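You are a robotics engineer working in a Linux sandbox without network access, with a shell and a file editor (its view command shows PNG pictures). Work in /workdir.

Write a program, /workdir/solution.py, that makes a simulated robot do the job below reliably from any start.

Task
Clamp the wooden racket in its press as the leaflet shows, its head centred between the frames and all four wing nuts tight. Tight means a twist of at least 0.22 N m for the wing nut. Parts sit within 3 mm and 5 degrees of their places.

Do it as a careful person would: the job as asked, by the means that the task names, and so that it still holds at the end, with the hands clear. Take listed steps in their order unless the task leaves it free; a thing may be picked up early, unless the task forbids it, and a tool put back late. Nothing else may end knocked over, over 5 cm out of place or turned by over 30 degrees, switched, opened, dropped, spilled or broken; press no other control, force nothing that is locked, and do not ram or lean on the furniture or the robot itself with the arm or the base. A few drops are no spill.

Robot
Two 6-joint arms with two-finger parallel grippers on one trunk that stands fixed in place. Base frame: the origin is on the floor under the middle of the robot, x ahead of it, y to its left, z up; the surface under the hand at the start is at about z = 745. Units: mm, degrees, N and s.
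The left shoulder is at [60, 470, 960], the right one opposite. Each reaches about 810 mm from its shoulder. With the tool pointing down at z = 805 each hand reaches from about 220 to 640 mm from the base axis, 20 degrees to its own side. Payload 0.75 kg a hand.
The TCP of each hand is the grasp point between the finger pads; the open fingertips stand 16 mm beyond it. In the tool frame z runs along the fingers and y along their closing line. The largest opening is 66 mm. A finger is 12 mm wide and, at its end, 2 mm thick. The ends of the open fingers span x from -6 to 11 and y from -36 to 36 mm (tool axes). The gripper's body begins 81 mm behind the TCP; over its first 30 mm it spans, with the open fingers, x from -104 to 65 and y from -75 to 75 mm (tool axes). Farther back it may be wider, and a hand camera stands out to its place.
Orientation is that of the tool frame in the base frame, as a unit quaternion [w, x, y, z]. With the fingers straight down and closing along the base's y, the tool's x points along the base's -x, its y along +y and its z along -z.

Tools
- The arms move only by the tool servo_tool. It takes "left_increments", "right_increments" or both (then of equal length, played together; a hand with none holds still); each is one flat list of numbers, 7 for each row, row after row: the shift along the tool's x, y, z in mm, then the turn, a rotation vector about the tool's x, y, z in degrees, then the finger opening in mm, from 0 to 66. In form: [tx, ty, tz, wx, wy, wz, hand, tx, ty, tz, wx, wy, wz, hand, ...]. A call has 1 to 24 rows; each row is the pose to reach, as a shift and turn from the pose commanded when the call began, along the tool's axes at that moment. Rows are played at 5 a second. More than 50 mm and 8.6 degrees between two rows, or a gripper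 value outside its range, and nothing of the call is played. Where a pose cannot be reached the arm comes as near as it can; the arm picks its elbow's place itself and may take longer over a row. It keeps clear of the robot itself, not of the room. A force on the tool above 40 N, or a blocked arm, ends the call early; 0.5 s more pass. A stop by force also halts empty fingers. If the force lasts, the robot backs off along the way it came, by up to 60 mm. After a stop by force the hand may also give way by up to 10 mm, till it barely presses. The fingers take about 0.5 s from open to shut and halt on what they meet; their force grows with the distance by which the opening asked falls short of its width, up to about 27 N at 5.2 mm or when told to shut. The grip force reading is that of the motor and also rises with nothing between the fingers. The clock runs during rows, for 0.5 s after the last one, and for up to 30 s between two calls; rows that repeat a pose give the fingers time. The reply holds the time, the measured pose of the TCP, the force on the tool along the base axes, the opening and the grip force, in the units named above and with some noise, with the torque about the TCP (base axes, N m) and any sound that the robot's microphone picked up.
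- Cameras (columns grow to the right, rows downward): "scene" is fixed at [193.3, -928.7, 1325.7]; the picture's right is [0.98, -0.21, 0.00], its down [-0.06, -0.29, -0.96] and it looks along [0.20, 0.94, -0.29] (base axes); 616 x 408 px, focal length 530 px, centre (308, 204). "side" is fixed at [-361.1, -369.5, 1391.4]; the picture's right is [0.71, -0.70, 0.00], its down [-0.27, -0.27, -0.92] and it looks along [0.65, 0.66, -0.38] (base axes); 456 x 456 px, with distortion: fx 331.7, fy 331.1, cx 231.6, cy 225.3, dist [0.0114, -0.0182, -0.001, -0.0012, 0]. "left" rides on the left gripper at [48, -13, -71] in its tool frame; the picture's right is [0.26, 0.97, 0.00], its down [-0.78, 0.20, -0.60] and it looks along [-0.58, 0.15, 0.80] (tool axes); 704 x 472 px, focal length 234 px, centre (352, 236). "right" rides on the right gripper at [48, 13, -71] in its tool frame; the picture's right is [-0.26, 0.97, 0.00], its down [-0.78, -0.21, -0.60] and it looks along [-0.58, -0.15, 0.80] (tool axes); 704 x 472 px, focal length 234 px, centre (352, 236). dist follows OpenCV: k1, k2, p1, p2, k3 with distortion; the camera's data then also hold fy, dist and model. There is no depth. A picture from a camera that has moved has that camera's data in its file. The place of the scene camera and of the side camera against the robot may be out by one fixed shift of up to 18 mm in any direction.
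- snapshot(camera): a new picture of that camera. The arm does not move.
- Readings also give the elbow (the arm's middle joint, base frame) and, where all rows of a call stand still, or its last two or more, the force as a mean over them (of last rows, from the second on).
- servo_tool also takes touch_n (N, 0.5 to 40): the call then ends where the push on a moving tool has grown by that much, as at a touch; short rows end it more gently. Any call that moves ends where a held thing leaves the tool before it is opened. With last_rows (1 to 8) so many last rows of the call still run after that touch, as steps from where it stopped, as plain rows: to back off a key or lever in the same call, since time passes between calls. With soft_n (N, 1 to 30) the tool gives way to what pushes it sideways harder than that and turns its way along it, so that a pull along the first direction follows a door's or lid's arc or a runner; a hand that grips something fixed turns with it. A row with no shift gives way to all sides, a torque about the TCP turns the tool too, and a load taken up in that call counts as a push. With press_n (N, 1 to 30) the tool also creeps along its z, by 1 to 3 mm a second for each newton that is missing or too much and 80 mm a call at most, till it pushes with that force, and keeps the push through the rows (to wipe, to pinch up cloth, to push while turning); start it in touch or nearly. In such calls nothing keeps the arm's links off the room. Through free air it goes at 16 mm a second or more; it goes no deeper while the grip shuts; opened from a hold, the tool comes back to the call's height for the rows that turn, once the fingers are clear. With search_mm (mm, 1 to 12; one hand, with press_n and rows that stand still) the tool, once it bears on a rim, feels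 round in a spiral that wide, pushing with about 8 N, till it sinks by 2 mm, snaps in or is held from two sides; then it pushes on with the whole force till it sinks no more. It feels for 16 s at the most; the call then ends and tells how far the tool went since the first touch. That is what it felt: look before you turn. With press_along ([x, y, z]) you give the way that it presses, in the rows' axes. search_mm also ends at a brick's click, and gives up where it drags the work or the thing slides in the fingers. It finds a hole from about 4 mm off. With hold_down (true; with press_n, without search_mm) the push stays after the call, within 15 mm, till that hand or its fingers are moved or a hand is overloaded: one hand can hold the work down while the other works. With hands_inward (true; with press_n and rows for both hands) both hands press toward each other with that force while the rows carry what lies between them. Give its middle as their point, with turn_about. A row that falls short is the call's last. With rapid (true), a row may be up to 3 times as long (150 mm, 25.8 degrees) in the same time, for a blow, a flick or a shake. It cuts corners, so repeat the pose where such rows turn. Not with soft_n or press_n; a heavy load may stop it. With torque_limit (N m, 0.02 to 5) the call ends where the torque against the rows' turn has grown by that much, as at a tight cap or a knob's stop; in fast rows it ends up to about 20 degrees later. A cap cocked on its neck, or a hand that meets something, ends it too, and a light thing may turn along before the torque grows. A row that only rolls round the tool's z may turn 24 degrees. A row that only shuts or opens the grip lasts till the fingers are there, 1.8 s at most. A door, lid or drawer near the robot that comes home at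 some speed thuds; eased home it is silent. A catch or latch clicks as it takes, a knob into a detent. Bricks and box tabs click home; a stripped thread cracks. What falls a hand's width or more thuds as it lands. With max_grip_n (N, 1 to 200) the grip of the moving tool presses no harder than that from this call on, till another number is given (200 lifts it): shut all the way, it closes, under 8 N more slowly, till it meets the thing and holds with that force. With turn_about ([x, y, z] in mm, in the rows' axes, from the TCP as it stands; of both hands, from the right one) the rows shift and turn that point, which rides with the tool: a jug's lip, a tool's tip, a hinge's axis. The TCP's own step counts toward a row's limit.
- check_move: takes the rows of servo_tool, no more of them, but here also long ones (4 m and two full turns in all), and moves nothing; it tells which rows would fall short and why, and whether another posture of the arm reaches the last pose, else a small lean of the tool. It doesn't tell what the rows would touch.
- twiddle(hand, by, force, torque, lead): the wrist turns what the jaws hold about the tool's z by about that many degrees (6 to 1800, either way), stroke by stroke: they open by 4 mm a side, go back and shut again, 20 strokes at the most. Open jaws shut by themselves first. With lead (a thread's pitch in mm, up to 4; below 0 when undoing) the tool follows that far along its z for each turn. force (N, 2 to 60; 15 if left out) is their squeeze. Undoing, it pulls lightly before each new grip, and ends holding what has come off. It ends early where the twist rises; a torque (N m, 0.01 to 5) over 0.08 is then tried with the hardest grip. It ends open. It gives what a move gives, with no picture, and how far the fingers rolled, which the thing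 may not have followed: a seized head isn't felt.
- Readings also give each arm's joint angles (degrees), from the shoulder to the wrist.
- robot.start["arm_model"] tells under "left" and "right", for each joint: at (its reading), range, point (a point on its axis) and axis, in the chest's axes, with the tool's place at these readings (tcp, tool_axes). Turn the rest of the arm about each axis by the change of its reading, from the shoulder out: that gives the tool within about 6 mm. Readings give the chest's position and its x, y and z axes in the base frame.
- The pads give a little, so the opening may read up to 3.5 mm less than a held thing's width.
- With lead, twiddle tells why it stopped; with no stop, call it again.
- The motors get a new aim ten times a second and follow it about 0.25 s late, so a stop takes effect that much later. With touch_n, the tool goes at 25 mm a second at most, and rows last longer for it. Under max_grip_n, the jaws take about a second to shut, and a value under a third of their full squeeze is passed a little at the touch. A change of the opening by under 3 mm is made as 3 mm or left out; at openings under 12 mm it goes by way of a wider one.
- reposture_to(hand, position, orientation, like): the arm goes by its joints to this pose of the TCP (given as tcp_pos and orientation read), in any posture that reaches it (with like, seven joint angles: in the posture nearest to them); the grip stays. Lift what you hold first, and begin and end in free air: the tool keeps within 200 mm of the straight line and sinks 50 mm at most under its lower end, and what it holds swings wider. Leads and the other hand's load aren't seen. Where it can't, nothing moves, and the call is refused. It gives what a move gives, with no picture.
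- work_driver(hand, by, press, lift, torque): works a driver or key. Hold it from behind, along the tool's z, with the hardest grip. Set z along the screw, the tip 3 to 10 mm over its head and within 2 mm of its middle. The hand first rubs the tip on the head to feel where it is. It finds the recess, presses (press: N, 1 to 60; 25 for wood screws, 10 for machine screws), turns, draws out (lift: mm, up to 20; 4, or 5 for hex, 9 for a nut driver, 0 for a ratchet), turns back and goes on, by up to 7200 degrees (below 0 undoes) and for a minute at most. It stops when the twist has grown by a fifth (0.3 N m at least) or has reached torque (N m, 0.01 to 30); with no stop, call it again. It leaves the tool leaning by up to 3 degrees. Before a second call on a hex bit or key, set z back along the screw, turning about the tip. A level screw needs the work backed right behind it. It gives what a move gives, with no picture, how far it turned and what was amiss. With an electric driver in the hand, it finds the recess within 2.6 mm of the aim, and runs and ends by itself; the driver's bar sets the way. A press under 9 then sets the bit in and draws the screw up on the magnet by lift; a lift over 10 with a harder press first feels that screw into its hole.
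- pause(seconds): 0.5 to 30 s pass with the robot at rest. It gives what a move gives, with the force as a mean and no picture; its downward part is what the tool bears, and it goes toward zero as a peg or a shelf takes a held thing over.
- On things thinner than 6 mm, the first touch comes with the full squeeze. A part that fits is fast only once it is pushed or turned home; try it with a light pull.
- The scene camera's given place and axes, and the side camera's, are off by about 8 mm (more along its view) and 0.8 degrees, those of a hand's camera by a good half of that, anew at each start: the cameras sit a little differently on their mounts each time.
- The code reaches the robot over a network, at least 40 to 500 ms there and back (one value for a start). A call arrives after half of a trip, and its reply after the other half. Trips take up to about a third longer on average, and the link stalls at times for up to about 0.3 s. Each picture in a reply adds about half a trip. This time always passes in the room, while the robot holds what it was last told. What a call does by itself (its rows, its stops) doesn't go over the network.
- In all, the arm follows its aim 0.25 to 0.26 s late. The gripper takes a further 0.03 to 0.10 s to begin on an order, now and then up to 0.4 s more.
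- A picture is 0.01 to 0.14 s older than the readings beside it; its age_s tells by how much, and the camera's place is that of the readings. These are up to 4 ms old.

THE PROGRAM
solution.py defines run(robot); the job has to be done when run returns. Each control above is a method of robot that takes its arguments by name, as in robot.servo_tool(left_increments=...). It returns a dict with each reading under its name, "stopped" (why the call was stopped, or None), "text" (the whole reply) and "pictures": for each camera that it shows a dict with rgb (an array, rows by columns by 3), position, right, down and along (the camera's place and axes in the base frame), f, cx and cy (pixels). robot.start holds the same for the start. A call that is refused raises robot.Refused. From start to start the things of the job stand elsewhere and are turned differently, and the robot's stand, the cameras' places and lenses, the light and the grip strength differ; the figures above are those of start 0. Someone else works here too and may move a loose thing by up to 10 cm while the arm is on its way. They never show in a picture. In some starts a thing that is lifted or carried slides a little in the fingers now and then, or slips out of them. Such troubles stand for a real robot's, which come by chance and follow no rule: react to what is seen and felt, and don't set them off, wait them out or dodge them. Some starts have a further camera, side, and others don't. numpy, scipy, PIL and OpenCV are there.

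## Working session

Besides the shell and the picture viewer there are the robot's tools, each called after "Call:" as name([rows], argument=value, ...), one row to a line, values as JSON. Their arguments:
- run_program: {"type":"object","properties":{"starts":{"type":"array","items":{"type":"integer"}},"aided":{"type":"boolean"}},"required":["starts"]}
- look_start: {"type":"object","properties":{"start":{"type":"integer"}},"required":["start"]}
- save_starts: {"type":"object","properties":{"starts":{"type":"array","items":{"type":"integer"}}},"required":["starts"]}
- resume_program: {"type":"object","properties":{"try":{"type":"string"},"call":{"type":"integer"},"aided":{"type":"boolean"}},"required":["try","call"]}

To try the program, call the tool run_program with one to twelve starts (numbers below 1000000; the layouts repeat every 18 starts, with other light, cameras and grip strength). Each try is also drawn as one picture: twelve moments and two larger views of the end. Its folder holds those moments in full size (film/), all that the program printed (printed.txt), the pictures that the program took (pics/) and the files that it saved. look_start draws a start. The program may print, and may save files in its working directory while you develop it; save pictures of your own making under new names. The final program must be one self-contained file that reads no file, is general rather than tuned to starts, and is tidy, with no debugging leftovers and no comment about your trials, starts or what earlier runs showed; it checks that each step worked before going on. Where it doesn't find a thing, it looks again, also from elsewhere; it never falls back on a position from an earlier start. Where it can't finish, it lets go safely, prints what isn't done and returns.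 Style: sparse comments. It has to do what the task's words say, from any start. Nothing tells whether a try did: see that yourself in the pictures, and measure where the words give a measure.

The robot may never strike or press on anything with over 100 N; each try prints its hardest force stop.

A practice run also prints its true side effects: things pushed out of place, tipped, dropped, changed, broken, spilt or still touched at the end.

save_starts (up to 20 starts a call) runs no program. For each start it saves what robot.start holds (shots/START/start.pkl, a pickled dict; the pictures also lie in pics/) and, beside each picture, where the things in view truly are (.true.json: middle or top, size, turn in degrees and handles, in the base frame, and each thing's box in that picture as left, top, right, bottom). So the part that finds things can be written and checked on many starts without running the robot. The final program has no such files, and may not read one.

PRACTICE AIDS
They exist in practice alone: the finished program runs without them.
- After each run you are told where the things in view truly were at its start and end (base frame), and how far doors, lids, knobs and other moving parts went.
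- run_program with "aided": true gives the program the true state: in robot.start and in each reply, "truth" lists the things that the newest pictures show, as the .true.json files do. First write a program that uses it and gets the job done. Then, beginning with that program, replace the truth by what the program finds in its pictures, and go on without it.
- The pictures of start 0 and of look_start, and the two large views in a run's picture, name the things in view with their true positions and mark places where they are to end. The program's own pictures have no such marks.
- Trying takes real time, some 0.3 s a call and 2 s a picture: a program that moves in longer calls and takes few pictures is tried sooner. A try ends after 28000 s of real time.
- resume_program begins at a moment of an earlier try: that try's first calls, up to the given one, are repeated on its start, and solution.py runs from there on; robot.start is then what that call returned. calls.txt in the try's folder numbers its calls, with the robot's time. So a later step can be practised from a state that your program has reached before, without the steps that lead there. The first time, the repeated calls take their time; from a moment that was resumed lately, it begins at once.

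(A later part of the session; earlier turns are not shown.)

```bash
cd /workdir && cat src/a_core.py
```

```text
"""Clamps a racket in its press: spacers, racket, top frame, washers, wing nuts."""
import copy

import cv2
import numpy as np
from scipy.ndimage import gaussian_filter1d
from scipy.spatial.transform import Rotation

cv2.setNumThreads(1)

X, Y, Z = np.eye(3)
DOWN = np.diag([-1.0, 1.0, -1.0])
TABLE = 745.0
TIP = 16.0
PAD_X = 3.5
WIDE = 66.0


class Trouble(Exception):
    """A step that did not work out."""


def rot(vector):
    return cv2.Rodrigues(np.radians(np.asarray(vector, float)))[0]


def vec(matrix):
    return Rotation.from_matrix(matrix).as_rotvec(degrees=True)


def norm(v):
    return np.linalg.norm(v, axis=-1)


def unit(v):
    v = np.asarray(v, float)
    return v / (norm(v)[..., None] + 1e-12)


def heading(degrees):
    return rot(Z * degrees)[:, 0]


def bearing(v):
    return np.degrees(np.arctan2(v[1], v[0]))


def wrap(degrees, period=360.0):
    return (degrees + period / 2) % period - period / 2


def flat(v):
    return np.asarray(v, float) * [1, 1, 0]


def downward(yaw, lean=0.0):
    """Tool axes with the camera facing `yaw` and the fingers leaning that way by `lean`."""
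    return rot(Z * yaw) @ rot(-Y * lean) @ DOWN


def refine(residuals, x, sigma, scale, rounds=4, centre=0.0):
    """Robust Gauss-Newton with a Gaussian prior; gives the estimate and its spread."""
    x, sigma = np.array(x, float), np.asarray(sigma, float)
    for _ in range(rounds):
        r = residuals(x)
        jac = np.stack([(residuals(x + d) - r) * 1e3 for d in np.eye(len(x)) * 1e-3], 1)
        weighted = jac / (1 + (r / scale) ** 2)[:, None]
        info = weighted.T @ jac + np.diag(sigma ** -2.0)
        x -= np.linalg.solve(info, weighted.T @ r + (x - centre) / sigma ** 2)
    return x, np.sqrt(np.diag(np.linalg.inv(info)))


class Chain:
    """Kinematics of one arm, from the model that the robot gives."""
    USED = [0, 1, 3, 4, 5, 6]

    def __init__(self, model, chest, chest_axes):
        self.home = np.array(model["at"])[self.USED]
        self.low, self.high = np.array(model["range"])[self.USED].T
        self.axes = unit(np.array(model["axis"])[self.USED] @ chest_axes)
        self.points = np.array(model["point"])[self.USED] @ chest_axes + chest
        self.tcp = np.array(model["tcp"]) @ chest_axes + chest
        self.tool = Rotation.from_matrix((np.array(model["tool_axes"]) @ chest_axes).T).as_matrix()

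    def moved(self, shift, turn):
        """The same arm with its base shifted, and turned about the shoulder."""
        other, pivot = copy.copy(self), self.points[1]
        other.points, other.tcp = ((p - pivot) @ turn.T + pivot + shift for p in (self.points, self.tcp))
        other.axes, other.tool = self.axes @ turn.T, turn @ self.tool
        return other

    def links(self, q):
        axes, points, turn, shift = [], [], np.eye(3), np.zeros(3)
        for axis, point, angle in zip(self.axes, self.points, q - self.home):
            axes.append(turn @ axis)
            points.append(turn @ point + shift)
            turn = turn @ rot(axis * angle)
            shift = points[-1] - turn @ point
        return np.array(axes), np.array(points), turn @ self.tcp + shift, turn @ self.tool

    def pose(self, q):
        return self.links(q)[2:]

    def jacobian(self, q):
        axes, points, p, _ = self.links(q)
        return np.vstack([np.radians(np.cross(axes, p - points)).T, axes.T])

    def solve(self, p, R, q):
        """Joint angles for a pose, from the seed `q`; None if it is out of reach."""
        for _ in range(30):
            axes, points, at, turn = self.links(q)
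            miss = np.r_[p - at, vec(R @ turn.T)]
            if norm(miss) < 0.01:
                return q
            jac = np.vstack([np.radians(np.cross(axes, at - points)).T, axes.T])
            step = np.linalg.solve(jac.T @ jac + 1e-3 * np.eye(6), jac.T @ miss)
            q = q + step * min(1.0, 25 / np.abs(step).max())
        return None

    def loads(self, q):
        """Rough gravity moment on each joint."""
        axes, points, p, R = self.links(q)
        masses = np.array([(points[1] + points[2]) / 2, (points[2] + points[4]) / 2, p - 110 * R[:, 2]])
        return np.array([np.cross(masses[first:] - point, -Z).sum(0) @ axis
                         for first, axis, point in zip((0, 0, 1, 2, 2, 2), axes, points)]) / 100


class Arm:
    """One arm in true coordinates. Its moves allow for its calibration, sag and joint friction.

    `errors` holds joint offsets, joint give under load, the camera's shift and turn, the base's shift and turn.
    """
    FRICTION = np.array([0.16, 0.68, 0.42, 0.15, 0.2, 0.15])
    SLIGHT = np.array([0.025, 0.035, 0.04, 0.07, 0.07, 0.25])

    def __init__(self, robot, side):
        start = robot.start
        self.robot, self.side = robot, side
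        self.chain = Chain(start["arm_model"][side], np.array(start["chest position"]), np.array(start["chest axes"]))
        self.reply = start
        self.correct(np.zeros(24))
        self.mounts = []
        self.cast = None
        self.grip = WIDE
        self.lag = np.c_[np.zeros(6), self.FRICTION]
        self.doubt = np.array([np.diag([1.0, (0.2 * band) ** 2]) for band in self.FRICTION])
        self.command = self.q

    def correct(self, errors):
        self.errors = errors
        self.true = self.chain.moved(errors[18:21], rot(errors[21:24]))
        self.shoulder = self.true.points[1]
        self.read(self.reply)

    def read(self, reply):
        self.reply = reply
        w, x, y, z = self.reading("orientation")
        self.told = self.reading("tcp_pos"), Rotation.from_quat([x, y, z, w]).as_matrix()
        rough = self.reading("joint angles")[Chain.USED]
        exact = self.chain.solve(*self.told, rough)
        self.q = exact if exact is not None and np.abs(exact - rough).max() < 1 else rough
        self.p, self.R = self.true.pose(self.q + self.bend(self.q))

    def reading(self, name):
        return np.array(self.reply[f"{self.side}_{name}"], float)

    @property
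    def opening(self):
        return float(self.reading("opening"))

    @property
    def tip(self):
        return self.p + self.R @ [PAD_X, 0, TIP]

    def bend(self, q):
        return self.errors[:6] + self.errors[6:12] * self.chain.loads(q)

    def joints(self, p, R, seed=None):
        """True joint angles for a pose, or None if it is not comfortably within reach."""
        chain = self.true
        wrist = p - 200 * R[:, 2]
        if not 230 < norm(wrist - self.shoulder) < 596:
            return None
        if seed is None:
            seed = np.array([0.0, 35, 80, 0, 65, 0])
            seed[0] = chain.home[0] + wrap(bearing(wrist - self.shoulder)
                                           - bearing(chain.points[4] - self.shoulder)) * chain.axes[0][2]
            seed[5] = vec(chain.pose(seed)[1].T @ R)[2] * np.sign(chain.axes[5] @ chain.tool[:, 2])
        q = chain.solve(p, R, seed)
        if q is None or (q < chain.low + 8).any() or (q > chain.high - 8).any() or q[4] < 12:
            return None
        return q

    def play(self, commands, **options):
        """Sends rows of commanded joint angles, as increments of the tool's pose."""
        for first in range(0, len(commands), 24):
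            before, origin = (self.q, self.command), self.chain.pose(self.command)
            batch = commands[first:first + 24]
            rows = []
            for command in batch:
                p, R = self.chain.pose(command)
                rows += [*(p - origin[0]) @ origin[1], *vec(origin[1].T @ R), self.grip]
            self.read(self.robot.servo_tool(**{f"{self.side}_increments": [float(v) for v in rows]}, **options))
            dbg_call(self, batch, before)  #dbg
            if self.reply["stopped"] or "press_n" in options or "soft_n" in options:
                self.resync()
                return self.reply["stopped"]
            self.command = batch[-1]
        return None

    def resync(self):
        """After a call that moved the command by itself, take the command to be where the arm is."""
        self.command = self.q + self.lag[:, 0]
        self.doubt[:, 0, 0] += self.FRICTION ** 2

    def follow(self, path, hold=1, free=True, **options):
        """Runs through true joint angles, leading each joint by its sag and friction."""
        commands, command, at, start, way = [], self.command, self.q, self.q, np.zeros(6)
        for true in path:
            q = true - self.bend(true)
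            moving = np.abs(q - at) > self.SLIGHT
            way, at = np.where(moving, np.sign(q - at), way), np.where(moving, q, at)
            command = np.where(moving, q + self.lag[:, 0] + way * self.lag[:, 1], command)
            commands.append(command)
        stopped = self.play(commands + commands[-1:] * hold, **options)
        self.doubt[:, 0, 0] += (self.FRICTION * (0.04 + 0.015 * norm((self.q - start)[1:5]))) ** 2
        self.doubt[:, 1, 1] += (self.FRICTION * (0.02 + 0.003 * norm((self.q - start)[1:5]))) ** 2
        if free and hold and not stopped:
            self.learn(way)
        return stopped

    def learn(self, way):
        """Kalman update of each joint's sag and friction from how far it trails its command."""
        for joint in np.flatnonzero(way):
            h, doubt = np.array([1, way[joint]]), self.doubt[joint]
            gain = doubt @ h / (h @ doubt @ h + (0.02 + 0.06 * self.FRICTION[joint]) ** 2)
            self.lag[joint] += gain * (self.command[joint] - self.q[joint] - h @ self.lag[joint])
            doubt -= np.outer(gain, h @ doubt)
        self.lag[:, 1] = np.clip(self.lag[:, 1], 0.3 * self.FRICTION, 2 * self.FRICTION)

    def line(self, p, R, step):
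        """Joint angles along a straight line of the TCP; the wrist turns the way its joints allow."""
        here = self.q + self.bend(self.q)
        near = norm(vec(R @ self.R.T)) < 40
        goal = self.joints(p, R, here) if near else None
        goal = self.joints(p, R) if goal is None else goal
        if goal is None:
            raise Trouble(f"the {self.side} hand cannot reach {np.round(p)}")
        turns = [self.true.pose(here + (goal - here) * t)[1] for t in np.linspace(0, 1, 9)]
        turn = max(norm(vec(a @ b.T)) for a, b in zip(turns, turns[1:])) * 8
        count = int(np.ceil(max(norm(p - self.p) / step, turn / 6.5, 1e-3)))
        shares = np.arange(1, count + 1) / count
        shares = np.r_[shares[0] * 0.4, shares[:-1], 1 - shares[0] * np.array([0.3, 0.1, 0])]
        path = []
        for t in shares:
            between = here + (goal - here) * t
            q = self.true.solve(self.p + (p - self.p) * t, self.true.pose(between)[1], between)
            path.append(between if q is None else q)
        return path

    def move(self, p, R=None, step=36.0, **options):
        return self.follow(self.line(np.asarray(p, float), self.R if R is None else R, step), **options)

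    def go(self, p, R=None, step=36.0, **options):
        stopped = self.move(p, R, step, **options)
        if stopped:
            raise Trouble(f"the {self.side} arm was stopped: {stopped}")

    def settle(self, p, R, within=0.5, height=1.0, tries=6):
        """Corrects the pose until the TCP is at `p`."""
        for _ in range(tries):
            miss, twist = p - self.p, vec(R @ self.R.T)
            if norm(miss[:2]) < within and abs(miss[2]) < height and norm(twist) < 1.2:
                return True
            self.go(p, R)
        return False

    def fingers(self, opening, hold=1, **options):
        self.grip = float(opening)
        self.play([self.command] * (1 + hold), **options)
        return self.opening

    def look(self):
        shot = Shot(self, self.robot.snapshot(camera=self.side)["pictures"][self.side])
        dbg_shot(shot)  #dbg
        return shot
```

```bash
cd /workdir && cat src/b_shot.py
```

```text
class Shot:
    """A picture from a hand camera, with the camera's true pose."""

    def __init__(self, arm, picture):
        self.arm, self.opening = arm, arm.opening
        self.rgb = cv2.GaussianBlur(picture["rgb"].astype(np.float32), (0, 0), 0.7)
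        self.size = np.array(self.rgb.shape[1::-1])
        self.f, self.centre = picture["f"], np.array([picture["cx"], picture["cy"]]) - 0.5
        self.told = (np.array(picture["position"], float),
                     np.array([picture["right"], picture["down"], picture["along"]], float).T)
        if len(arm.mounts) < 12:
            arm.mounts.append(np.c_[arm.told[1].T @ (self.told[0] - arm.told[0]), arm.told[1].T @ self.told[1]])
        self.links, self.loads = arm.chain.links(arm.q)[:2], arm.chain.loads(arm.q)
        self.update()
        if arm.cast is None:
            arm.cast = self.table_colour()
        self.rgb /= arm.cast

    def update(self):
        self.c, self.C = self.camera(self.arm.errors)
        self.clear = self.beside_fingers()

    def camera(self, errors):
        c, C = self.told
        c, C = c + C @ errors[12:15], C @ rot(errors[15:18])
        for axis, point, angle in list(zip(*self.links, errors[:6] + errors[6:12] * self.loads))[::-1]:
            turn = rot(axis * angle)
            c, C = point + turn @ (c - point), turn @ C
        turn, pivot = rot(errors[21:24]), self.links[1][1]
        return pivot + turn @ (c - pivot) + errors[18:21], turn @ C

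    def mount(self, errors=None):
        """The camera's pose in the tool frame."""
        errors = self.arm.errors if errors is None else errors
        nominal = np.mean(self.arm.mounts, 0)
        return nominal[:, 0] + nominal[:, 1:] @ errors[12:15], nominal[:, 1:] @ rot(errors[15:18])

    def tool(self):
        c, C = self.mount()
        R = self.C @ C.T
        return self.c - R @ c, R

    def project(self, points, camera=None):
        c, C = camera or (self.c, self.C)
        local = (points - c) @ C
        return local[..., :2] / np.maximum(local[..., 2:], 1e-3) * self.f + self.centre

    def ground(self, pixels, z):
        rays = np.concatenate([(pixels - self.centre) / self.f, np.ones_like(pixels[..., :1])], -1) @ self.C.T
        return self.c + rays * ((z - self.c[2]) / np.minimum(rays[..., 2:], -1e-3))

    def sample(self, image, pixels):
        uv = np.clip(pixels, -9, 4000).astype(np.float32).reshape(len(pixels), -1, 2)
        return cv2.remap(image, uv, None, cv2.INTER_LINEAR).reshape(pixels.shape[:-1] + image.shape[2:])

    def sees(self, pixels):
        return self.sample(self.clear, pixels) > 0.99

    def beside_fingers(self):
        mask = np.ones(self.rgb.shape[:2], np.float32)
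        for side in (1, -1):
            corners = np.array([[-21, 5.5, -38], [-1.4, 0, TIP], [8.3, 0, TIP], [8.3, 2, TIP], [13, 12, -7]])
            uv = self.project((corners + [0, self.opening / 2, 0]) * [1, side, 1], self.mount())
            rim = uv[0] + (uv[0] - uv[1]) * 3
            outline = [rim, *uv, uv[-1] + [side * 900, -60], [uv[-1][0] + side * 900, rim[1]]]
            cv2.fillPoly(mask, [np.int32(outline)], 0)
        return cv2.erode(mask, np.ones((5, 5) if self.arm.errors.any() else (25, 25)))

    def table_colour(self):
        pixels = np.mgrid[:self.size[0]:4, :self.size[1]:4].reshape(2, -1).T.astype(float)
        at = self.ground(pixels, TABLE)
        near = (norm(flat(at - self.c)) < 400) & (at[:, 0] > 250) & self.sees(pixels)
        colours = self.sample(self.rgb, pixels[near])
        colour = np.median(colours[colours[:, 2] > np.percentile(colours[:, 2], 55)], 0)
        return colour / 175

    def edges(self, outline, reach, kind, camera=None):
        """Where the picture shows each point of an outline (points, tangents, outward normals)."""
        points, tangents, normals = outline
        uv = self.project(points, camera)
        across = unit((self.project(points + tangents, camera) - uv) @ [[0, -1], [1, 0]])
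        across *= np.sign(((self.project(points + normals, camera) - uv) * across).sum(1))[:, None]
        steps = np.arange(-reach - 4, reach + 4.1, 0.5)
        profile = self.sample(self.rgb, uv[:, None] + across[:, None] * steps[:, None])
        signal, plausible = kind(profile, profile[:, 2:-14] + 4, profile[:, 14:-2] + 4)
        slope = gaussian_filter1d(signal, 1.4, axis=1, order=1)[:, 8:-8] * 2
        each = np.arange(len(uv))
        best = np.clip((slope * plausible).argmax(1), 1, slope.shape[1] - 2)
        a, b, c = (slope[each, best + k] for k in (-1, 0, 1))
        found = uv + across * (steps[8 + best] + 0.25 * (a - c) / np.minimum(a - 2 * b + c, -1e-6))[:, None]
        shown = self.sees(found) if camera is None else True
        shown &= ((found > 5) & (found < self.size - 6)).all(1)
        good = shown & plausible[each, best] & (b > 5) & (b >= np.maximum(a, c))
        return found, across, good, shown


def redness(rgb):
    return np.log(rgb[..., 0] / rgb[..., 1])


def warmth(rgb):
    return np.log(rgb[..., 0] / rgb[..., 2])


def wood_edge(profile, inside, outside):
    return profile[..., 2], (warmth(inside) > warmth(outside) + 0.15) & (redness(inside) > 0.1)


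def felt_edge(profile, inside, outside):
    return profile[..., 0], (redness(inside) < -0.15) & (warmth(outside) > 0.1)


def finger_edge(profile, inside, outside):
    return profile[..., 0], inside.max(-1) < 0.5 * outside.max(-1)


def segment(a, b, normal, count):
    a, b = np.array(a, float), np.array(b, float)
    points = a + np.linspace(0, 1, count)[:, None] * (b - a)
    return np.stack([points, np.tile(unit(b - a), (count, 1)), np.tile(normal, (count, 1))])


def finger_outline(opening, eye):
    lines = []
    for side in (1, -1):
        def on(*point):
            return (np.array(point) + [0, opening / 2, 0]) * [1, side, 1]
        lines.append(segment(on(-2.43, 0.27, 13.1), on(-14.12, 3.57, -18.9), [-1, -side / 2, 0], 24))
        lines.append(segment(on(8.92, 3.21, 13.1), on(12.15, 10.32, -2.9), [1, side / 2, 0], 16))
        if opening / 2 - eye[1] * side > 15:
            lines.append(segment(on(0.5, 0, TIP), on(6.5, 0, TIP), [0, -side, 1], 8))
    return np.concatenate(lines, 1)


def placed(outline, p, R):
    turned = outline @ R.T
    turned[0] += p
    return turned


class Flat:
    """A flat thing of known outline; `place` is its x, y and yaw."""

    def __init__(self, place=None, z=TABLE):
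        self.place, self.z = place, z

    def pose(self, place=None):
        x, y, yaw = self.place if place is None else place
        return np.array([x, y, self.z]), rot(Z * yaw)

    def to_world(self, points):
        p, R = self.pose()
        return np.asarray(points, float) @ R.T + p

    def to_local(self, points):
        p, R = self.pose()
        return (points - p) @ R

    def match(self, shot, reach):
        """Edge points that this thing shows in a picture, and the share of those expected."""
        outline = self.outline(self.to_local(shot.c))
        found, across, good, shown = shot.edges(placed(outline, *self.pose()), reach, self.edge)
        return (outline[0][good], found[good], across[good]), good.sum() / max(shown.sum(), 1)

    def misfit(self, shot, match, place=None, camera=None):
        p, R = self.pose(place)
        points, found, across = match
        return ((shot.project(points @ R.T + p, camera) - found) * across).sum(1) + self.halo

    def track(self, shots, reaches=(10, 5, 3), spread=(8, 8, 3)):
        """Refines the place from pictures; tells whether they bear it out."""
        start = self.place.copy()
        for reach in reaches:
            matches = [self.match(shot, reach) for shot in shots]
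            if sum(len(m[0]) for m, _ in matches) < 25:
                self.place = start
                return False

            def residuals(place):
                return np.concatenate([self.misfit(s, m, place) for s, (m, _) in zip(shots, matches)])
            self.place, doubt = refine(residuals, self.place, spread, max(0.5, reach / 5), 3, start)
        share = np.mean(np.abs(residuals(self.place)) < 1.2) * np.mean([share for _, share in matches])
        dbg("track", type(self).__name__, self.place, self.place - start, share, doubt)  #dbg
        if share < 0.5:
            self.place = start
        return share >= 0.5

    def confirmed(self, shot):
        return True

    def candidates(self, shots, yaws):
        """Likely places, best first, from matching the thing's plan against a map of the table."""
        cell, corner = 4.0, np.array([0.0, -620.0])
        grid = np.dstack([*(np.mgrid[:260, :410] * cell + corner[:, None, None]), np.full((260, 410), self.z + 9)])
        evidence, weight = np.zeros((2, 260, 410), np.float32)
        for shot in shots:
            uv = shot.project(grid)
            seen = shot.sees(uv) * (300 / norm(grid - shot.c)) ** 6
            evidence += seen * np.where(self.coloured(shot.sample(shot.rgb, uv) + 4), 1, -1)
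            weight += seen
        evidence = evidence / (weight + 1e-3)
        plan = np.dstack([*(np.mgrid[-45:46, -45:46] * cell), np.zeros((91, 91))])
        scores = []
        for yaw in yaws:
            inside = self.covers(plan @ rot(Z * yaw)).astype(np.uint8)
            around = cv2.dilate(inside, np.ones((9, 9))) - inside
            template = np.float32(inside / inside.sum() - 0.7 * around / around.sum())
            scores.append(cv2.filter2D(evidence, -1, template, borderType=cv2.BORDER_CONSTANT) / 1.7)
        scores, found = np.array(scores), []
        while len(found) < 3 and scores.max() > 0.3:
            k, i, j = np.unravel_index(scores.argmax(), scores.shape)
            found.append(np.array([*grid[i, j, :2], yaws[k]]))
            dbg("candidate", type(self).__name__, found[-1], scores.max())  #dbg
            scores[:, norm(grid - grid[i, j]) < 170] = 0
        return found


class Board(Flat):
    name = "fittings board"
    HALF = np.array([95.0, 112.5])
    FELT = np.array([89.4, 107.0])
    TOP = 9.0
    RAIL = 17.0
    edge = staticmethod(felt_edge)
    halo = -0.1

    def outline(self, eye):
        a, b = self.FELT
        sides = [segment([s * a, 4 - b, self.TOP], [s * a, b - 4, self.TOP], X * s, 50) for s in (1, -1)]
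        ends = [segment([4 - a, s * b, self.TOP], [a - 4, s * b, self.TOP], Y * s, 42) for s in (1, -1)]
        return np.concatenate(sides + ends, 1)

    def covers(self, points):
        return (np.abs(points[..., :2]) < self.FELT).all(-1)

    @staticmethod
    def coloured(rgb):
        return (redness(rgb) < -0.2) & (rgb[..., 1] > 1.08 * rgb[..., 2])


class Frame(Flat):
    """The studded frame. Its y axis points to the wide end."""
    name = "studded frame"
    STUDS = np.array([[98.0, 118, 0], [-98, 118, 0], [77, -118, 0], [-77, -118, 0]])
    THICK = 9.0
    STUD_TOP = 46.0
    edge = staticmethod(wood_edge)
    halo = -0.1

    @staticmethod
    def middle(y):
        return 87.5 + y * 21 / 236

    def sides(self):
        mid = self.middle
        yield [-110, 133], [110, 133], Y
        yield [-89, -133], [89, -133], -Y
        yield [-78, 103], [78, 103], -Y
        yield [-60, -103], [60, -103], Y
        for s in (1, -1):
            yield [s * 113, 106], [s * 113, 130], X * s
            yield [s * 92, -106], [s * 92, -130], X * s
            for out in (1, -1):
                yield [s * (mid(-99) + 15.06 * out), -99], [s * (mid(99) + 15.06 * out), 99], unit([s, -0.089, 0]) * out

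    def outline(self, eye):
        lines = []
        for a, b, normal in self.sides():
            z = 0.2 if (eye[:2] - a) @ normal[:2] > 0 else self.THICK - 0.3
            lines.append(segment([*a, z], [*b, z], normal, int(norm(np.subtract(a, b)) / 4) + 2))
        return np.concatenate(lines, 1)

    def covers(self, points):
        x, y = np.abs(points[..., 0]), points[..., 1]
        return (np.abs(y) < 133) & (x < self.middle(y) + 15) & ((np.abs(y) > 103) | (x > self.middle(y) - 15))

    @staticmethod
    def coloured(rgb):
        return (redness(rgb) > 0.17) & (warmth(rgb) > 0.25)

    def barred(self, shot):
        """Whether wood runs across the frame's opening."""
        grid = np.dstack([*np.meshgrid(np.linspace(-45, 45, 10), np.linspace(-36, 36, 25)), np.full((25, 10), 20.0)])
        uv = shot.project(self.to_world(grid))
        seen = shot.sees(uv)
        wood = self.coloured(shot.sample(shot.rgb, uv) + 4) & seen
        return (wood.sum(1) / np.maximum(seen.sum(1), 4)).max() > 0.7

    def confirmed(self, shot):
        return not self.barred(shot)


class TopFrame(Frame):
    name = "top frame"

    def confirmed(self, shot):
        return self.barred(shot)


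def calibrate(arm, views, finger_shots, reaches=(8, 4, 3)):
    """Finds the arm's errors from (shot, thing) views and its own fingers."""
    things = list(dict.fromkeys(thing for _, thing in views))
    sigma = np.r_[0.01, 1, 1, 3, 3, 4, [0.12] * 6, [4] * 3, [0.5] * 3, 0.01, 0.01, 3, 0.6, 0.6, 0.01,
                  [30, 30, 10] * len(things)]
    for reach in reaches:
        for shot in [shot for shot, _ in views] + finger_shots:
            shot.update()
        matches = [thing.match(shot, reach)[0] for shot, thing in views]
        tips = []
        for shot in finger_shots:
            outline = finger_outline(shot.opening, shot.mount()[0])
            found, across, good, _ = shot.edges(outline, reach, finger_edge, shot.mount())
            tips.append((shot, outline[0][good], found[good], across[good]))

        def misfits(x):
            places = dict(zip(things, x[24:].reshape(-1, 3)))
            return ([thing.misfit(shot, match, places[thing], shot.camera(x))
                     for (shot, thing), match in zip(views, matches)]
                    + [((shot.project(points, shot.mount(x)) - found) * across).sum(1)
                       for shot, points, found, across in tips])
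        start = np.concatenate([np.zeros(24)] + [thing.place for thing in things])
        x, _ = refine(lambda x: np.concatenate(misfits(x)), np.r_[arm.errors, start[24:]], sigma,
                      max(0.5, reach / 5), 3, start)
        arm.correct(x[:24])
        for thing, place in zip(things, x[24:].reshape(-1, 3)):
            thing.place = place
    for shot in [shot for shot, _ in views] + finger_shots:
        shot.update()
    return [int((np.abs(r) < 0.8).sum()) / max(len(r), 30) for r in misfits(x)]
```

```bash
cd /workdir && cat src/c_parts.py src/d_survey.py src/j_job.py src/dbg.py build.py dev.py
```

```text
def ramp(value, low, high):
    return np.clip((value - low) / (high - low), 0, 1)


def circle(radius, z, count=20):
    return np.array([radius * heading(a) + z * Z for a in np.arange(count) * 360 / count])


def prism(cap, through):
    """Faces of a prism, each with its outward normal."""
    centre, other = cap.mean(0) + through / 2, cap + through
    faces = [cap, other] + [np.array([cap[i - 1], cap[i], other[i], other[i - 1]]) for i in range(len(cap))]
    normals = [unit(np.cross(f[1] - f[0], f[2] - f[1])) for f in faces]
    return [(f, n * np.sign(n @ (f.mean(0) - centre))) for f, n in zip(faces, normals)]


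def compare(rgb, clear, likeness, drawings):
    """How well each drawing of a part fits at every shift, by its colour and by its edges."""
    logs = np.log(rgb + 10)
    like = likeness(rgb + 4).astype(np.float32)
    slope = cv2.Scharr(logs, -1, 1, 0) + 1j * cv2.Scharr(logs, -1, 0, 1)
    grain = (slope ** 2).sum(-1) / ((np.abs(slope) ** 2).sum(-1) + 10)

    def spread(image, weights):
        return cv2.matchTemplate(np.float32(image * clear), np.float32(weights), cv2.TM_CCORR)

    def mean(weights, total=None):
        total = spread(like, weights) if total is None else total
        return total / np.maximum(spread(1, weights), 0.5 * weights.sum() + 1e-3)

    for shade, own, around in drawings:
        slope = cv2.Scharr(shade, -1, 1, 0) + 1j * cv2.Scharr(shade, -1, 0, 1)
        line = slope ** 2
        edges = mean(np.abs(line), spread(grain.real, line.real) + spread(grain.imag, line.imag))
        yield 0.5 * (mean(own) - mean(around)) + 0.5 * edges


def summit(scores):
    """The highest score and its place, to a fraction of a cell."""
    i, j = np.unravel_index(scores[1:-1, 1:-1].argmax(), np.subtract(scores.shape, 2))
    near = scores[i:i + 3, j:j + 3]
    shifts = [np.clip(0.5 * (a - c) / min(a - 2 * b + c, -1e-6), -1, 1) for a, b, c in (near[1], near[:, 1])]
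    return near[1, 1], np.array([j + 1, i + 1]) + shifts


class Part:
    """A fitting. `p` is the middle of its height on its axis, the third column of `R` that axis."""
    shiny = True
    score = 0.0

    def __init__(self, p, R=np.eye(3)):
        self.p, self.R = np.asarray(p, float), R

    @property
    def tilt(self):
        return np.degrees(np.arccos(np.clip(self.R[2, 2], -1, 1)))

    def points(self):
        return np.concatenate([face for face, _ in self.faces]) @ self.R.T + self.p

    def depth(self):
        """How far it reaches below its middle."""
        return self.p[2] - self.points()[:, 2].min()

    def draw(self, shot, corner, size):
        """Its shading in a window of a picture, where its own colour shows, and its surroundings."""
        fine = 3
        canvas = np.zeros((size * fine, size * fine, 3), np.float32)
        shown = []
        for index, (face, normal) in enumerate(self.faces):
            face, normal = face @ self.R.T + self.p, self.R @ normal
            if normal @ (shot.c - face[0]) > 0:
                shown.append((norm(face.mean(0) - shot.c), index, face, normal))
        for _, index, face, normal in sorted(shown, key=lambda entry: -entry[0]):
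            top = normal[2] > 0.4
            layers = [(face, (1 if top or not self.shiny else 0.6, top or not self.shiny, 1))]
            if index < 2:
                layers.append((face.mean(0) + (face - face.mean(0)) * self.bore / self.width, (0.5, 0, 1)))
            for outline, colour in layers:
                uv = (shot.project(outline) - corner + 0.5) * fine - 0.5
                cv2.fillConvexPoly(canvas, np.int32(np.round(uv * 16)), [float(v) for v in colour], shift=4)
        band = int(2.5 * fine * shot.f / norm(self.p - shot.c)) * 2 + 3
        canvas[..., 2] = cv2.dilate(canvas[..., 2], cv2.getStructuringElement(cv2.MORPH_ELLIPSE, (band, band))) - canvas[..., 2]
        return cv2.split(cv2.resize(canvas, (size, size), interpolation=cv2.INTER_AREA))

    def fitted(self, shot, reach, normal=Z):
        """This part, slid in the plane with that normal to where the picture shows it best."""
        middle = shot.project(self.p)
        scale = shot.f / max((self.p - shot.c) @ shot.C[:, 2], 20)
        half = int(np.abs(shot.project(self.points()) - middle).max() + 3 * scale + 3)
        slack = int(reach * scale) + 2
        if half > 110 or (middle < 0).any() or (middle > shot.size).any():
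            return type(self)(self.p, self.R)
        corner = np.round(middle) - half
        window = np.dstack(np.meshgrid(*[np.arange(-slack, 2 * half + slack + 1.0)] * 2)) + corner
        scores, = compare(shot.sample(shot.rgb, window), shot.sees(window), self.likeness,
                          [self.draw(shot, corner, 2 * half + 1)])
        score, at = summit(scores)
        ray = shot.C @ np.r_[(middle + at - slack - shot.centre) / shot.f, 1]
        part = type(self)(shot.c + ray * ((self.p - shot.c) @ normal) / (ray @ normal), self.R)
        part.score = float(score) - 0.3 * (1 - shot.sees(shot.project(part.points())).mean()) * (shot.opening > 26)
        return part

    @classmethod
    def glimpses(cls, shot, count=8):
        """Places where a picture shows something like this part."""
        cell = 1.25
        middle = shot.ground(shot.centre - [0, 90], TABLE)
        grid = np.dstack([*np.meshgrid(*[np.arange(-200, 201) * cell] * 2), np.full((401, 401), 14.0)]) + middle
        uv = shot.project(grid)
        radius = norm(np.dstack(np.meshgrid(*[np.arange(-14, 15) * cell] * 2)))
        disc = np.float32(ramp(radius, cls.blob + 0.7, cls.blob - 0.7))
        around = np.float32((radius > cls.span / 2 * 0.9 + 1) & (radius < cls.span / 2 + 5))
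        scores, = compare(shot.sample(shot.rgb, uv), shot.sees(uv), cls.likeness, [(disc, disc, around)])
        grid, places = grid[14:-14, 14:-14], []
        while len(places) < count and scores.max() > 0.15:
            places.append(grid[np.unravel_index(scores.argmax(), scores.shape)])
            scores[norm(grid - places[-1]) < cls.span * 0.7] = 0
        return places


class Spacer(Part):
    name, width, span, height, bore, blob, shiny = "spacer", 18.0, 18.0, 9.5, 8.0, 9.5, False
    faces = prism(circle(9, -4.75), 9.5 * Z)
    attitudes = [np.eye(3)] + [rot(Z * yaw) @ rot(Y * tilt) for tilt, last in ((42, 360), (90, 180)) for yaw in range(0, last, 30)]

    @staticmethod
    def likeness(rgb):
        return ramp(rgb.max(-1), 85, 60) * ramp(redness(rgb), -0.22, -0.12) * ramp(warmth(rgb), 0.5, 0.3)


class Washer(Part):
    name, width, span, height, bore, blob = "washer", 22.0, 22.0, 3.0, 7.8, 11.0
    faces = prism(circle(11, -1.5), 3 * Z)
    attitudes = [np.eye(3)] + [rot(Z * yaw) @ rot(Y * 28) for yaw in range(0, 360, 45)]

    @staticmethod
    def likeness(rgb):
        grey = ramp(redness(rgb), -0.22, -0.12) * ramp(warmth(rgb), 0.35, 0.2) * ramp(rgb.max(-1), 35, 55)
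        return grey * (0.7 + 0.3 * ramp(np.abs(rgb[..., 1] - 165), 30, 60))


class Nut(Part):
    """Its wings lie along its x axis."""
    name, width, span, height, bore, blob = "wing nut", 14.0, 36.0, 20.0, 7.4, 9.0
    WING = np.array([[6, -7.5], [12, -5], [17, 1], [18, 6], [15.5, 10], [11, 9], [7.5, 3], [6, -1]])
    faces = prism(circle(7, -10), 9 * Z)
    for sign in (1, -1):
        faces = faces + prism(np.insert(WING * [sign, 1], 1, -1.8, 1), 3.6 * Y)
    attitudes = ([rot(Z * yaw) for yaw in range(0, 180, 20)]
                 + [rot(Z * yaw) @ rot(X * 90) for yaw in range(0, 360, 20)])

    @staticmethod
    def likeness(rgb):
        return ramp(np.log(rgb[..., 1] / rgb[..., 2]), 0.55, 0.85) * ramp(redness(rgb), 0.02, 0.14)


SAFE = 860.0


def outward(arm, p):
    return bearing(p - arm.shoulder)


def leaned(arm, p, R, limit=36):
    """The given tool axes, leaned away from the shoulder as little as reach demands."""
    axis = np.cross(unit(flat(p - arm.shoulder)), Z)
    for lean in range(0, limit + 1, 4):
        if arm.joints(p, rot(axis * lean) @ R) is not None:
            return rot(axis * lean) @ R
    return R


def travel(arm, p, R, height=SAFE, step=36.0):
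    """Up, across and down."""
    p = np.asarray(p, float)
    if norm(flat(p - arm.p)) > 40 or norm(vec(R @ arm.R.T)) > 25:
        if arm.p[2] < height - 8:
            above = flat(arm.p) + Z * height
            arm.go(above, leaned(arm, above, arm.R), step, hold=0)
        if p[2] < height - 8:
            above = flat(p) + Z * height
            arm.go(above, leaned(arm, above, R), step, hold=0)
    arm.go(p, R, step)


def park(arm):
    side = np.sign(arm.shoulder[1])
    travel(arm, [330, side * 400, 980], downward(0))


def view(arm, target, yaw, distance, lean=0.0, roll=0.0):
    """Takes a picture with the target clear of the fingers; None if the arm cannot get there."""
    eye = np.array([48, -13 * np.sign(arm.shoulder[1]), -71])
    axis = np.cross(unit(flat(target - arm.shoulder)), Z)
    for extra in range(0, 45, 5):
        R = rot(axis * extra) @ downward(yaw, lean) @ rot(X * roll)
        p = target - R @ (eye + distance * unit([-0.27, -eye[1] / 200, 1]))
        if p[0] > 215 and p[2] > TABLE + 55 and arm.joints(p, R) is not None:
            travel(arm, p, R)
            return arm.look()
    return None


def sight(arm, thing, shot, yaws):
    """Places a thing from one picture of a calibrated arm; tells whether it shows there."""
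    known = thing.place
    for place in thing.candidates([shot], yaws):
        thing.place = place
        if thing.track([shot], (14, 8, 4, 3), (15, 15, 5)) and thing.confirmed(shot):
            return True
    thing.place = known
    return False


def teach(arm, thing, first, place):
    """Calibrates an arm on views of a thing; gives the views if they agree."""
    thing.place = place
    arm.correct(np.zeros(24))
    middle = thing.pose()[0]
    ahead = outward(arm, middle)
    shots = [first]
    for yaw, distance, lean, roll, opening in ((0, 290, 0, 0, 66), (70, 270, -8, 8, 66), (35, 230, 10, -12, 44),
                                               (-35, 300, 14, 10, 30), (-75, 260, -6, -8, 66), (0, 220, -10, 0, 66)):
        arm.grip = opening
        shot = view(arm, middle, ahead + yaw, distance, lean, roll)
        shots += [shot] if shot else []
    views = [(shot, thing) for shot in shots]
    calibrate(arm, [], shots, (16, 9, 5))
    for count in range(1, len(views) + 1):
        calibrate(arm, views[:count], shots[:4], (22, 12, 6) if count < 4 else (10, 5))
    scores = calibrate(arm, views, shots)
    dbg("teach", arm.side, thing.place, arm.errors, np.array(scores))  #dbg
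    agree = len(views) > 4 and np.median(scores[:len(views)]) > 0.7 and np.median(scores[len(views):]) > 0.7
    return views if agree and thing.confirmed(shots[1]) else None


def acquaint(arm, thing, spots, yaws):
    """Looks over the table from one spot after another, and calibrates the arm on the thing once it shows."""
    for x, y, yaw in spots:
        arm.grip = WIDE
        arm.correct(np.zeros(24))
        travel(arm, [x, y, 1000], downward(yaw))
        shot = arm.look()
        for place in thing.candidates([shot], yaws):
            thing.place = place
            views = thing.confirmed(shot) and teach(arm, thing, shot, place)
            if views:
                return views
    raise Trouble(f"the {thing.name} was not found")


def tie(arm, seen, place):
    """Shifts and turns an arm's coordinates so that what it saw at `seen` lies at `place`."""
    turn, errors = rot(Z * (place[2] - seen[2])), arm.errors.copy()
    errors[18:20] += (flat(place - arm.shoulder) - turn @ flat(seen - arm.shoulder))[:2]
    errors[21:24] = vec(turn @ rot(errors[21:24]))
    arm.correct(errors)


class Job:
    def __init__(self, robot):
        self.robot = robot
        self.left, self.right = Arm(robot, "left"), Arm(robot, "right")
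        self.board, self.frame, self.top = Board(), Frame(), TopFrame()

    def survey(self):
        """Calibrates both arms and finds the board and the two frames."""
        left, right, board, frame, top = self.left, self.right, self.board, self.frame, self.top
        park(left)
        acquaint(right, board, [(300, -110, 0), (300, -280, 0), (280, -40, 30), (380, -200, 0)], np.arange(-40, 41, 4.0))
        park(right)
        views = acquaint(left, frame, [(380, 260, 0), (380, 120, 0), (380, 400, 0), (300, 260, 0)], np.arange(-60, 61, 4.0))
        shots = [shot for shot, _ in views]
        by_right = board.place.copy()
        for thing, middle, yaws in ((top, frame.to_world([150, 340, 0]), np.arange(-180, 180, 4.0)),
                                    (board, board.pose()[0], by_right[2] + np.arange(-8, 9, 4.0))):
            found = []
            for turn, distance in ((0, 320), (35, 280), (-35, 280), (0, 400)):
                shot = view(left, middle, outward(left, middle) + turn, distance, 10) if len(found) < 2 else None
                if shot and sight(left, thing, shot, yaws):
                    found, middle = found + [(shot, thing)], thing.pose()[0]
            if not found:
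                raise Trouble(f"the {thing.name} was not found")
            views += found
        scores = calibrate(left, views, shots, (12, 6, 4, 3))
        dbg("left", left.errors, np.array(scores))  #dbg
        tie(right, by_right, board.place)
        dbg("places", board.place, frame.place, top.place)  #dbg


import pickle, os, time, traceback
np.set_printoptions(precision=2, suppress=True, linewidth=220)
LOG = []
VERBOSE = True
CALLS = [0]
def fmt(a):
    if isinstance(a, (float, np.floating)): return "%.2f" % a
    if isinstance(a, (list, tuple)): return "(" + " ".join(fmt(b) for b in a) + ")"
    return str(a)
def dbg(*a):
    if not os.getcwd().startswith("/workdir/runs"):
        return print(*[fmt(x) for x in a]) if VERBOSE else None
    with open("dbg.txt", "a") as f: print("[%d]" % CALLS[0], *[fmt(x) for x in a], file=f)
def dbg_call(arm, batch, before):
    LOG.append(dict(kind="call", n=CALLS[0], side=arm.side, cmd=batch[-1], q=arm.q, p=arm.p, R=arm.R, rows=len(batch), lag=arm.lag.copy(),
                    reply={k: v for k, v in arm.reply.items() if k not in ("pictures", "text") and (k.startswith(arm.side) or k in ("clock", "stopped"))}))
def dbg_shot(shot):
    shot.n = CALLS[0]
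    LOG.append(dict(kind="shot", n=CALLS[0], side=shot.arm.side, d={k: v for k, v in shot.__dict__.items() if k not in ("arm", "rgb", "clear")},
                    errors=shot.arm.errors.copy(), cast=shot.arm.cast, mounts=list(shot.arm.mounts)))
def dbg_save():
    pickle.dump(LOG, open("log.pkl", "wb"))
class Counting:
    def __init__(self, robot): self.robot, self.start, self.Refused = robot, robot.start, robot.Refused
    def __getattr__(self, name):
        def call(**k):
            CALLS[0] += 1
            r = getattr(self.robot, name)(**k)
            for line in r["text"].split("\n"):
                if not line.startswith(("left", "right", "clock", "chest", "taken")): dbg("TEXT", name, line[:300])
            return r
        return call
def checkpoint(job, name=""):
    robot = job.robot
    job.robot = job.left.robot = job.right.robot = None
    for arm in (job.left, job.right): arm.reply = {k: v for k, v in arm.reply.items() if k != "pictures"}
    import io
    class P(pickle.Pickler):
        def persistent_id(self, o):
            if isinstance(o, type) and o.__module__ == Arm.__module__: return o.__name__
    with open("state_%d.pkl" % CALLS[0], "wb") as f: P(f).dump(job)
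    job.robot = job.left.robot = job.right.robot = robot
    dbg("CHECKPOINT", name, "clock", max(job.left.reply["clock"], job.right.reply["clock"]), "cpu", time.process_time())
def restore(robot, path):
    class U(pickle.Unpickler):
        def persistent_load(self, name): return globals()[name]
    job = U(open(path, "rb")).load()
    job.robot = job.left.robot = job.right.robot = robot
    CALLS[0] = int(path.split("_")[-1][:-4])
    return job
import sys,glob,re
args=[a for a in sys.argv[1:] if not a.startswith('--')]
final='--final' in sys.argv
s=''.join(open(f).read() for f in sorted(glob.glob('/workdir/src/[a-z]_*.py')))
if final:
    s=''.join(l for l in s.splitlines(True) if not l.rstrip().endswith('#dbg'))
else:
    s+=open('/workdir/src/dbg.py').read()
open('/workdir/lib.py','w').write(s)
for a in args: s+='\n\n'+open(a).read()
if args or final or '--job' in sys.argv: open('/workdir/solution.py','w').write(s)
compile(s,'solution.py','exec')
from lib import *
import lib,glob,json
from PIL import Image
from vis0 import truth
from mont import mont
class Fake:
    def __init__(s,st): s.start=st
def load(run,only=None,state=None):
    run=glob.glob(f'/workdir/runs/{run}*')[0]
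    state=state or max(glob.glob(run+'/state_*.pkl'),key=lambda f:int(f.split('_')[-1][:-4]))
    job=restore(None,state); shots={}
    files=sorted([f for f in glob.glob(run+'/pics/*.png') if not f.split('/')[-1].startswith('000')],key=lambda f:int(f.split('/')[-1].split('_')[0]))
    job.log=pickle.load(open(run+'/log.pkl','rb')); E=[e for e in job.log if e['kind']=='shot']
    for e,f in zip(E,files[len(files)-len(E):]):
        if only and e['n'] not in only: continue
        arm=getattr(job,e['side']); s=Shot.__new__(Shot); s.__dict__.update(e['d']); s.arm=arm
        s.raw=np.array(Image.open(f).convert('RGB'))
        s.rgb=cv2.GaussianBlur(s.raw.astype(np.float32),(0,0),0.7)/arm.cast; s.update(); shots[e['n']]=s
    return job,shots
def crop(shot,centre,half=60,scale=3,marks=(),gain=1.0):
    c=np.round(centre).astype(int)
    im=cv2.warpAffine(np.clip(shot.raw*gain,0,255).astype(np.uint8),np.float32([[scale,0,(half-c[0]+.5)*scale-.5],[0,scale,(half-c[1]+.5)*scale-.5]]),(int(2*half*scale),)*2,flags=cv2.INTER_CUBIC)
    for k,m in enumerate(marks):
        for u in np.reshape(m,(-1,2)):
            cv2.circle(im,tuple(np.int32(np.clip(((u-c+half+.5)*scale-.5)*16,-1e6,1e6))),12,[(255,0,0),(0,255,255),(255,255,0),(0,255,0)][k%4],-1,cv2.LINE_AA,4)
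    return Image.fromarray(im)
def ortho(shots,x0,x1,y0,y1,z,px=1.0,gain=1.0):
    g=np.dstack([*np.meshgrid(np.arange(x0,x1,1/px),np.arange(y0,y1,1/px),indexing='ij'),np.zeros((len(np.arange(x0,x1,1/px)),len(np.arange(y0,y1,1/px))))+z])
    out=np.zeros(g.shape);best=np.zeros(g.shape[:2])
    for s in shots:
        uv=s.project(g);w=s.sees(uv)/norm(g-s.c);m=w>best;out[m]=s.sample(s.rgb,uv)[m];best=np.maximum(best,w)
    return np.clip(out*gain,0,255).astype(np.uint8)
```

```bash
cd /workdir && cat e1.py && cat an8.py && cat vis0.py | head -40 && cat mont.py && ls runs
```

```text
def truth_of(robot, name):
    return [np.array(t['centre']) for t in TRUTH if t['name']==name]
def say(arm,tag,target=None):
    dbg(tag,'tip',arm.tip,'' if target is None else arm.p-target,'open',arm.opening,float(arm.reading('grasp_force')),'F',arm.reading('force'),arm.reading('ft_torque'))
def grasp(L,centre,yaw,width,ztip,x=PAD_X):
    R=downward(yaw); p=np.r_[centre[:2],ztip]-R@[x,0,TIP]
    L.grip=width+22
    travel(L,p+Z*45,R); L.look(); L.go(p+Z*14,R); L.go(p+Z*14,R); L.look(); L.go(p,R,step=5); say(L,'down',p)
    if abs(L.p[2]-p[2])>1: L.go(p,R); say(L,'down',p)
    L.fingers(0,hold=3); say(L,'shut',p); L.look()
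    off=L.R.T@(np.r_[centre[:2],centre[2]]-L.p); off[1]=0
    L.go(p+Z*50,R); say(L,'up'); L.look()
    return off
def onto(job,k,off,half,yaw=0):
    L,frame=job.left,job.frame
    R=downward(yaw); S=frame.to_world(Frame.STUDS[k]+Z*46)
    p=S+Z*half-R@off
    travel(L,p+Z*40,R); frame.track([L.look()]); S=frame.to_world(Frame.STUDS[k]+Z*46); p=S+Z*half-R@off
    for i in range(4):
        L.go(p+Z*4,R); say(L,'hover',p)
        if norm(flat(L.p-p))<.7: break
    L.look()
    L.go(p-Z*6,R,step=3,free=False); say(L,'in',p); L.look()
    return p,R
def run(robot):
    global TRUTH
    TRUTH=max((json.load(open(f))['things'] for f in glob.glob('/workdir/shots/8/pics/*.true.json')),key=len)
    robot=Counting(robot)
    try:
        job=Job(robot); job.survey(); checkpoint(job,'survey'); L=job.left
        fix=flat(job.board.place-truth_of(robot,'fittings board')[0])
        for k,c in ((1,truth_of(robot,'black spacer')[0]),):
            off=grasp(L,c+fix,0,18,746.5); dbg(off)
            p,R=onto(job,k,off,4.75)
            if L.p[2]-p[2]>-2.5:
                L.play([L.command]*3,press_n=5,search_mm=5); say(L,'search',p); L.look()
            L.go(flat(L.p)+Z*(p[2]-22),R,step=5,free=False); say(L,'deep',p); L.look()
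            L.fingers(30); L.go(p+Z*40,R); job.frame.track([L.look()])
        off=grasp(L,truth_of(robot,'steel washer')[0]+fix,-75,22,759); dbg(off)
        p,R=onto(job,3,off,1.5)
        if L.p[2]-p[2]>-2.5:
            L.play([L.command]*3,press_n=5,search_mm=5); say(L,'search',p); L.look()
        L.go(flat(L.p)+Z*(p[2]-22),R,step=5,free=False); say(L,'deep',p); L.look()
        L.fingers(34); L.go(p+Z*40,R); job.frame.track([L.look()])
        checkpoint(job,'before nut')
        off=grasp(L,truth_of(robot,'wing nut')[0]+fix,0,14,755.5,x=0); dbg(off)
        p,R=onto(job,0,off,10)
        checkpoint(job,'nut on')
    finally: dbg_save()
import json,glob
from dev import *
import time
lib.VERBOSE=False
def support(job,p):
    l=job.board.to_local(p)
    if abs(l[0])<6 and abs(l[1])<100: return 762
    return 754 if (abs(l[:2])<Board.HALF).all() else 745
def study(job,kind,shot,p,reach):
    best=None
    for R in kind.attitudes:
        q=kind(p,R); q.p=shot.ground(shot.project(p),support(job,p)+q.depth())
        q=q.fitted(shot,reach); q.score-=0.04*(q.tilt>5)
        if best is None or q.score>best.score: best=q
    return best
for run,s0,ns in (('011_start8',8,(5,15,36,38)),):
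    job,sh=load(run); T=truth(s0); fix=flat(job.board.place-T['fittings board'][0]['centre'])
    for a in (job.left,job.right):
        k=[s for s in sh.values() if s.arm is a]; g=175/np.median([np.percentile(s.rgb[...,1],80) for s in k[:7]]); 
        for s in k: s.rgb*=g
    for n in ns:
        s=sh[n]
        for kind,name in ((Spacer,'black spacer'),(Washer,'steel washer'),(Nut,'wing nut')):
            t=time.time(); out=[]
            for p in kind.glimpses(s):
                q=study(job,kind,s,p,8); d=[q.p-fix-t['centre'] for t in T[name]]; e=min(d,key=norm)
                out.append('%.2f/%d'%(q.score,q.tilt)+(str(e.round(1)) if norm(e)<8 else 'X'))
            print(n,kind.name,'%.1fs'%(time.time()-t),*out)
from an0 import *
import cv2,json,glob
from scipy.ndimage import map_coordinates,gaussian_filter1d
def truth(s):
    best=max((json.load(open(f))['things'] for f in glob.glob(f'/workdir/shots/{s}/pics/*.true.json')),key=len)
    T={}
    for t in best:T.setdefault(t['name'],[]).append(t)
    return T
F_,CX,CY=234.5,351.5,235.5
def proj(c,C,P):
    X=(P-c)@C; z=np.maximum(X[...,2:3],1)
    return X[...,:2]/z*F_+[CX,CY]
def ring_edges(c,g,step=4):
    a,a2,ai,ai2,bi,bi2,h=g; P=[];N=[]
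    for sg,poly in ((1,[(a,133),(-a,133),(-a2,-133),(a2,-133)]),(-1,[(ai,bi),(-ai,bi),(-ai2,-bi2),(ai2,-bi2)])):
        for k in range(4):
            A,B=np.array(poly[k],float),np.array(poly[(k+1)%4],float); m=((52,62,40,62),(38,48,26,48))[sg<0][k]
            t=np.linspace(.04,.96,m)[:,None]; d=(B-A)/np.linalg.norm(B-A); n=sg*np.array([d[1],-d[0],0])
            z=0 if (c[:2]-A)@n[:2]>0 else h
            P.append(np.c_[A+t*(B-A),np.full(m,z)]);N.append(np.tile(n,(m,1)))
    return np.vstack(P),np.vstack(N)
def felt_edges(c,g,step=4):
    P=[];N=[]
    for ax in (0,1):
        for sg in (1,-1):
            t=np.arange(-(107,89)[ax]+4,(107,89)[ax]-3,step); n=np.zeros(3);n[ax]=sg
            p=np.zeros((len(t),3));p[:,ax]=sg*g[ax];p[:,1-ax]=t;p[:,2]=9
            P.append(p);N.append(np.tile(n,(len(t),1)))
    return np.vstack(P),np.vstack(N)
def measure(rgb,c,C,P,N,w,kind):
    uv=proj(c,C,P); T=np.cross(N,[0,0,1.]); t=proj(c,C,P+T)-uv; o=proj(c,C,P+N)-uv
    n=np.c_[t[:,1],-t[:,0]]; n/=np.linalg.norm(n,axis=1)[:,None]+1e-9; n*=np.sign((n*o).sum(1))[:,None]
    s=np.arange(-w-4,w+4.01,0.5); S=uv[:,None]+n[:,None]*s[None,:,None]
    ok=(((P-c)@C)[:,2]>30)&(uv>4).all(1)&(uv<[699,467]).all(1)
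    pr=cv2.remap(rgb,S[...,0].astype(np.float32),S[...,1].astype(np.float32),cv2.INTER_LINEAR,borderMode=cv2.BORDER_REPLICATE)
    ch=2 if kind=='wood' else 0
    g=gaussian_filter1d(pr[...,ch],1.4,axis=1,order=1)[:,8:-8]*2
    ins=pr[:,2:-14]+3;out=pr[:,14:-2]+3; ins2=pr[:,:-16]+3
    if kind=='wood':
        good=(np.log(ins[...,0]/ins[...,2])-np.log(out[...,0]/out[...,2])>0.2)&(ins[...,0]>25)
import sys
from PIL import Image, ImageDraw
def mont(files,out,cols,scale=1.0,labels=None):
    ims=[Image.open(f).convert('RGB') if isinstance(f,str) else f for f in files]
    ims=[i.resize((int(i.width*scale),int(i.height*scale)),Image.LANCZOS) for i in ims]
    w=max(i.width for i in ims);h=max(i.height for i in ims)
    rows=(len(ims)+cols-1)//cols
    M=Image.new('RGB',(w*cols,h*rows))
    for k,i in enumerate(ims):
        M.paste(i,((k%cols)*w,(k//cols)*h))
        ImageDraw.Draw(M).text(((k%cols)*w+3,(k//cols)*h+3),str(labels[k] if labels else k),fill=(255,255,0))
    M.save(out)
if __name__=='__main__':
    mont(sys.argv[4:],sys.argv[1],int(sys.argv[2]),float(sys.argv[3]),[f.split('/')[-1] for f in sys.argv[4:]])
002_start0
003_start0
004_start0
004_start1
004_start3
005_start0
005_start1
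005_start6
006_start0
007_start0
007_start1
008_start0
009_start0
009_start1
010_start1
010_start8
011_start8
012_start8
013_start8
```

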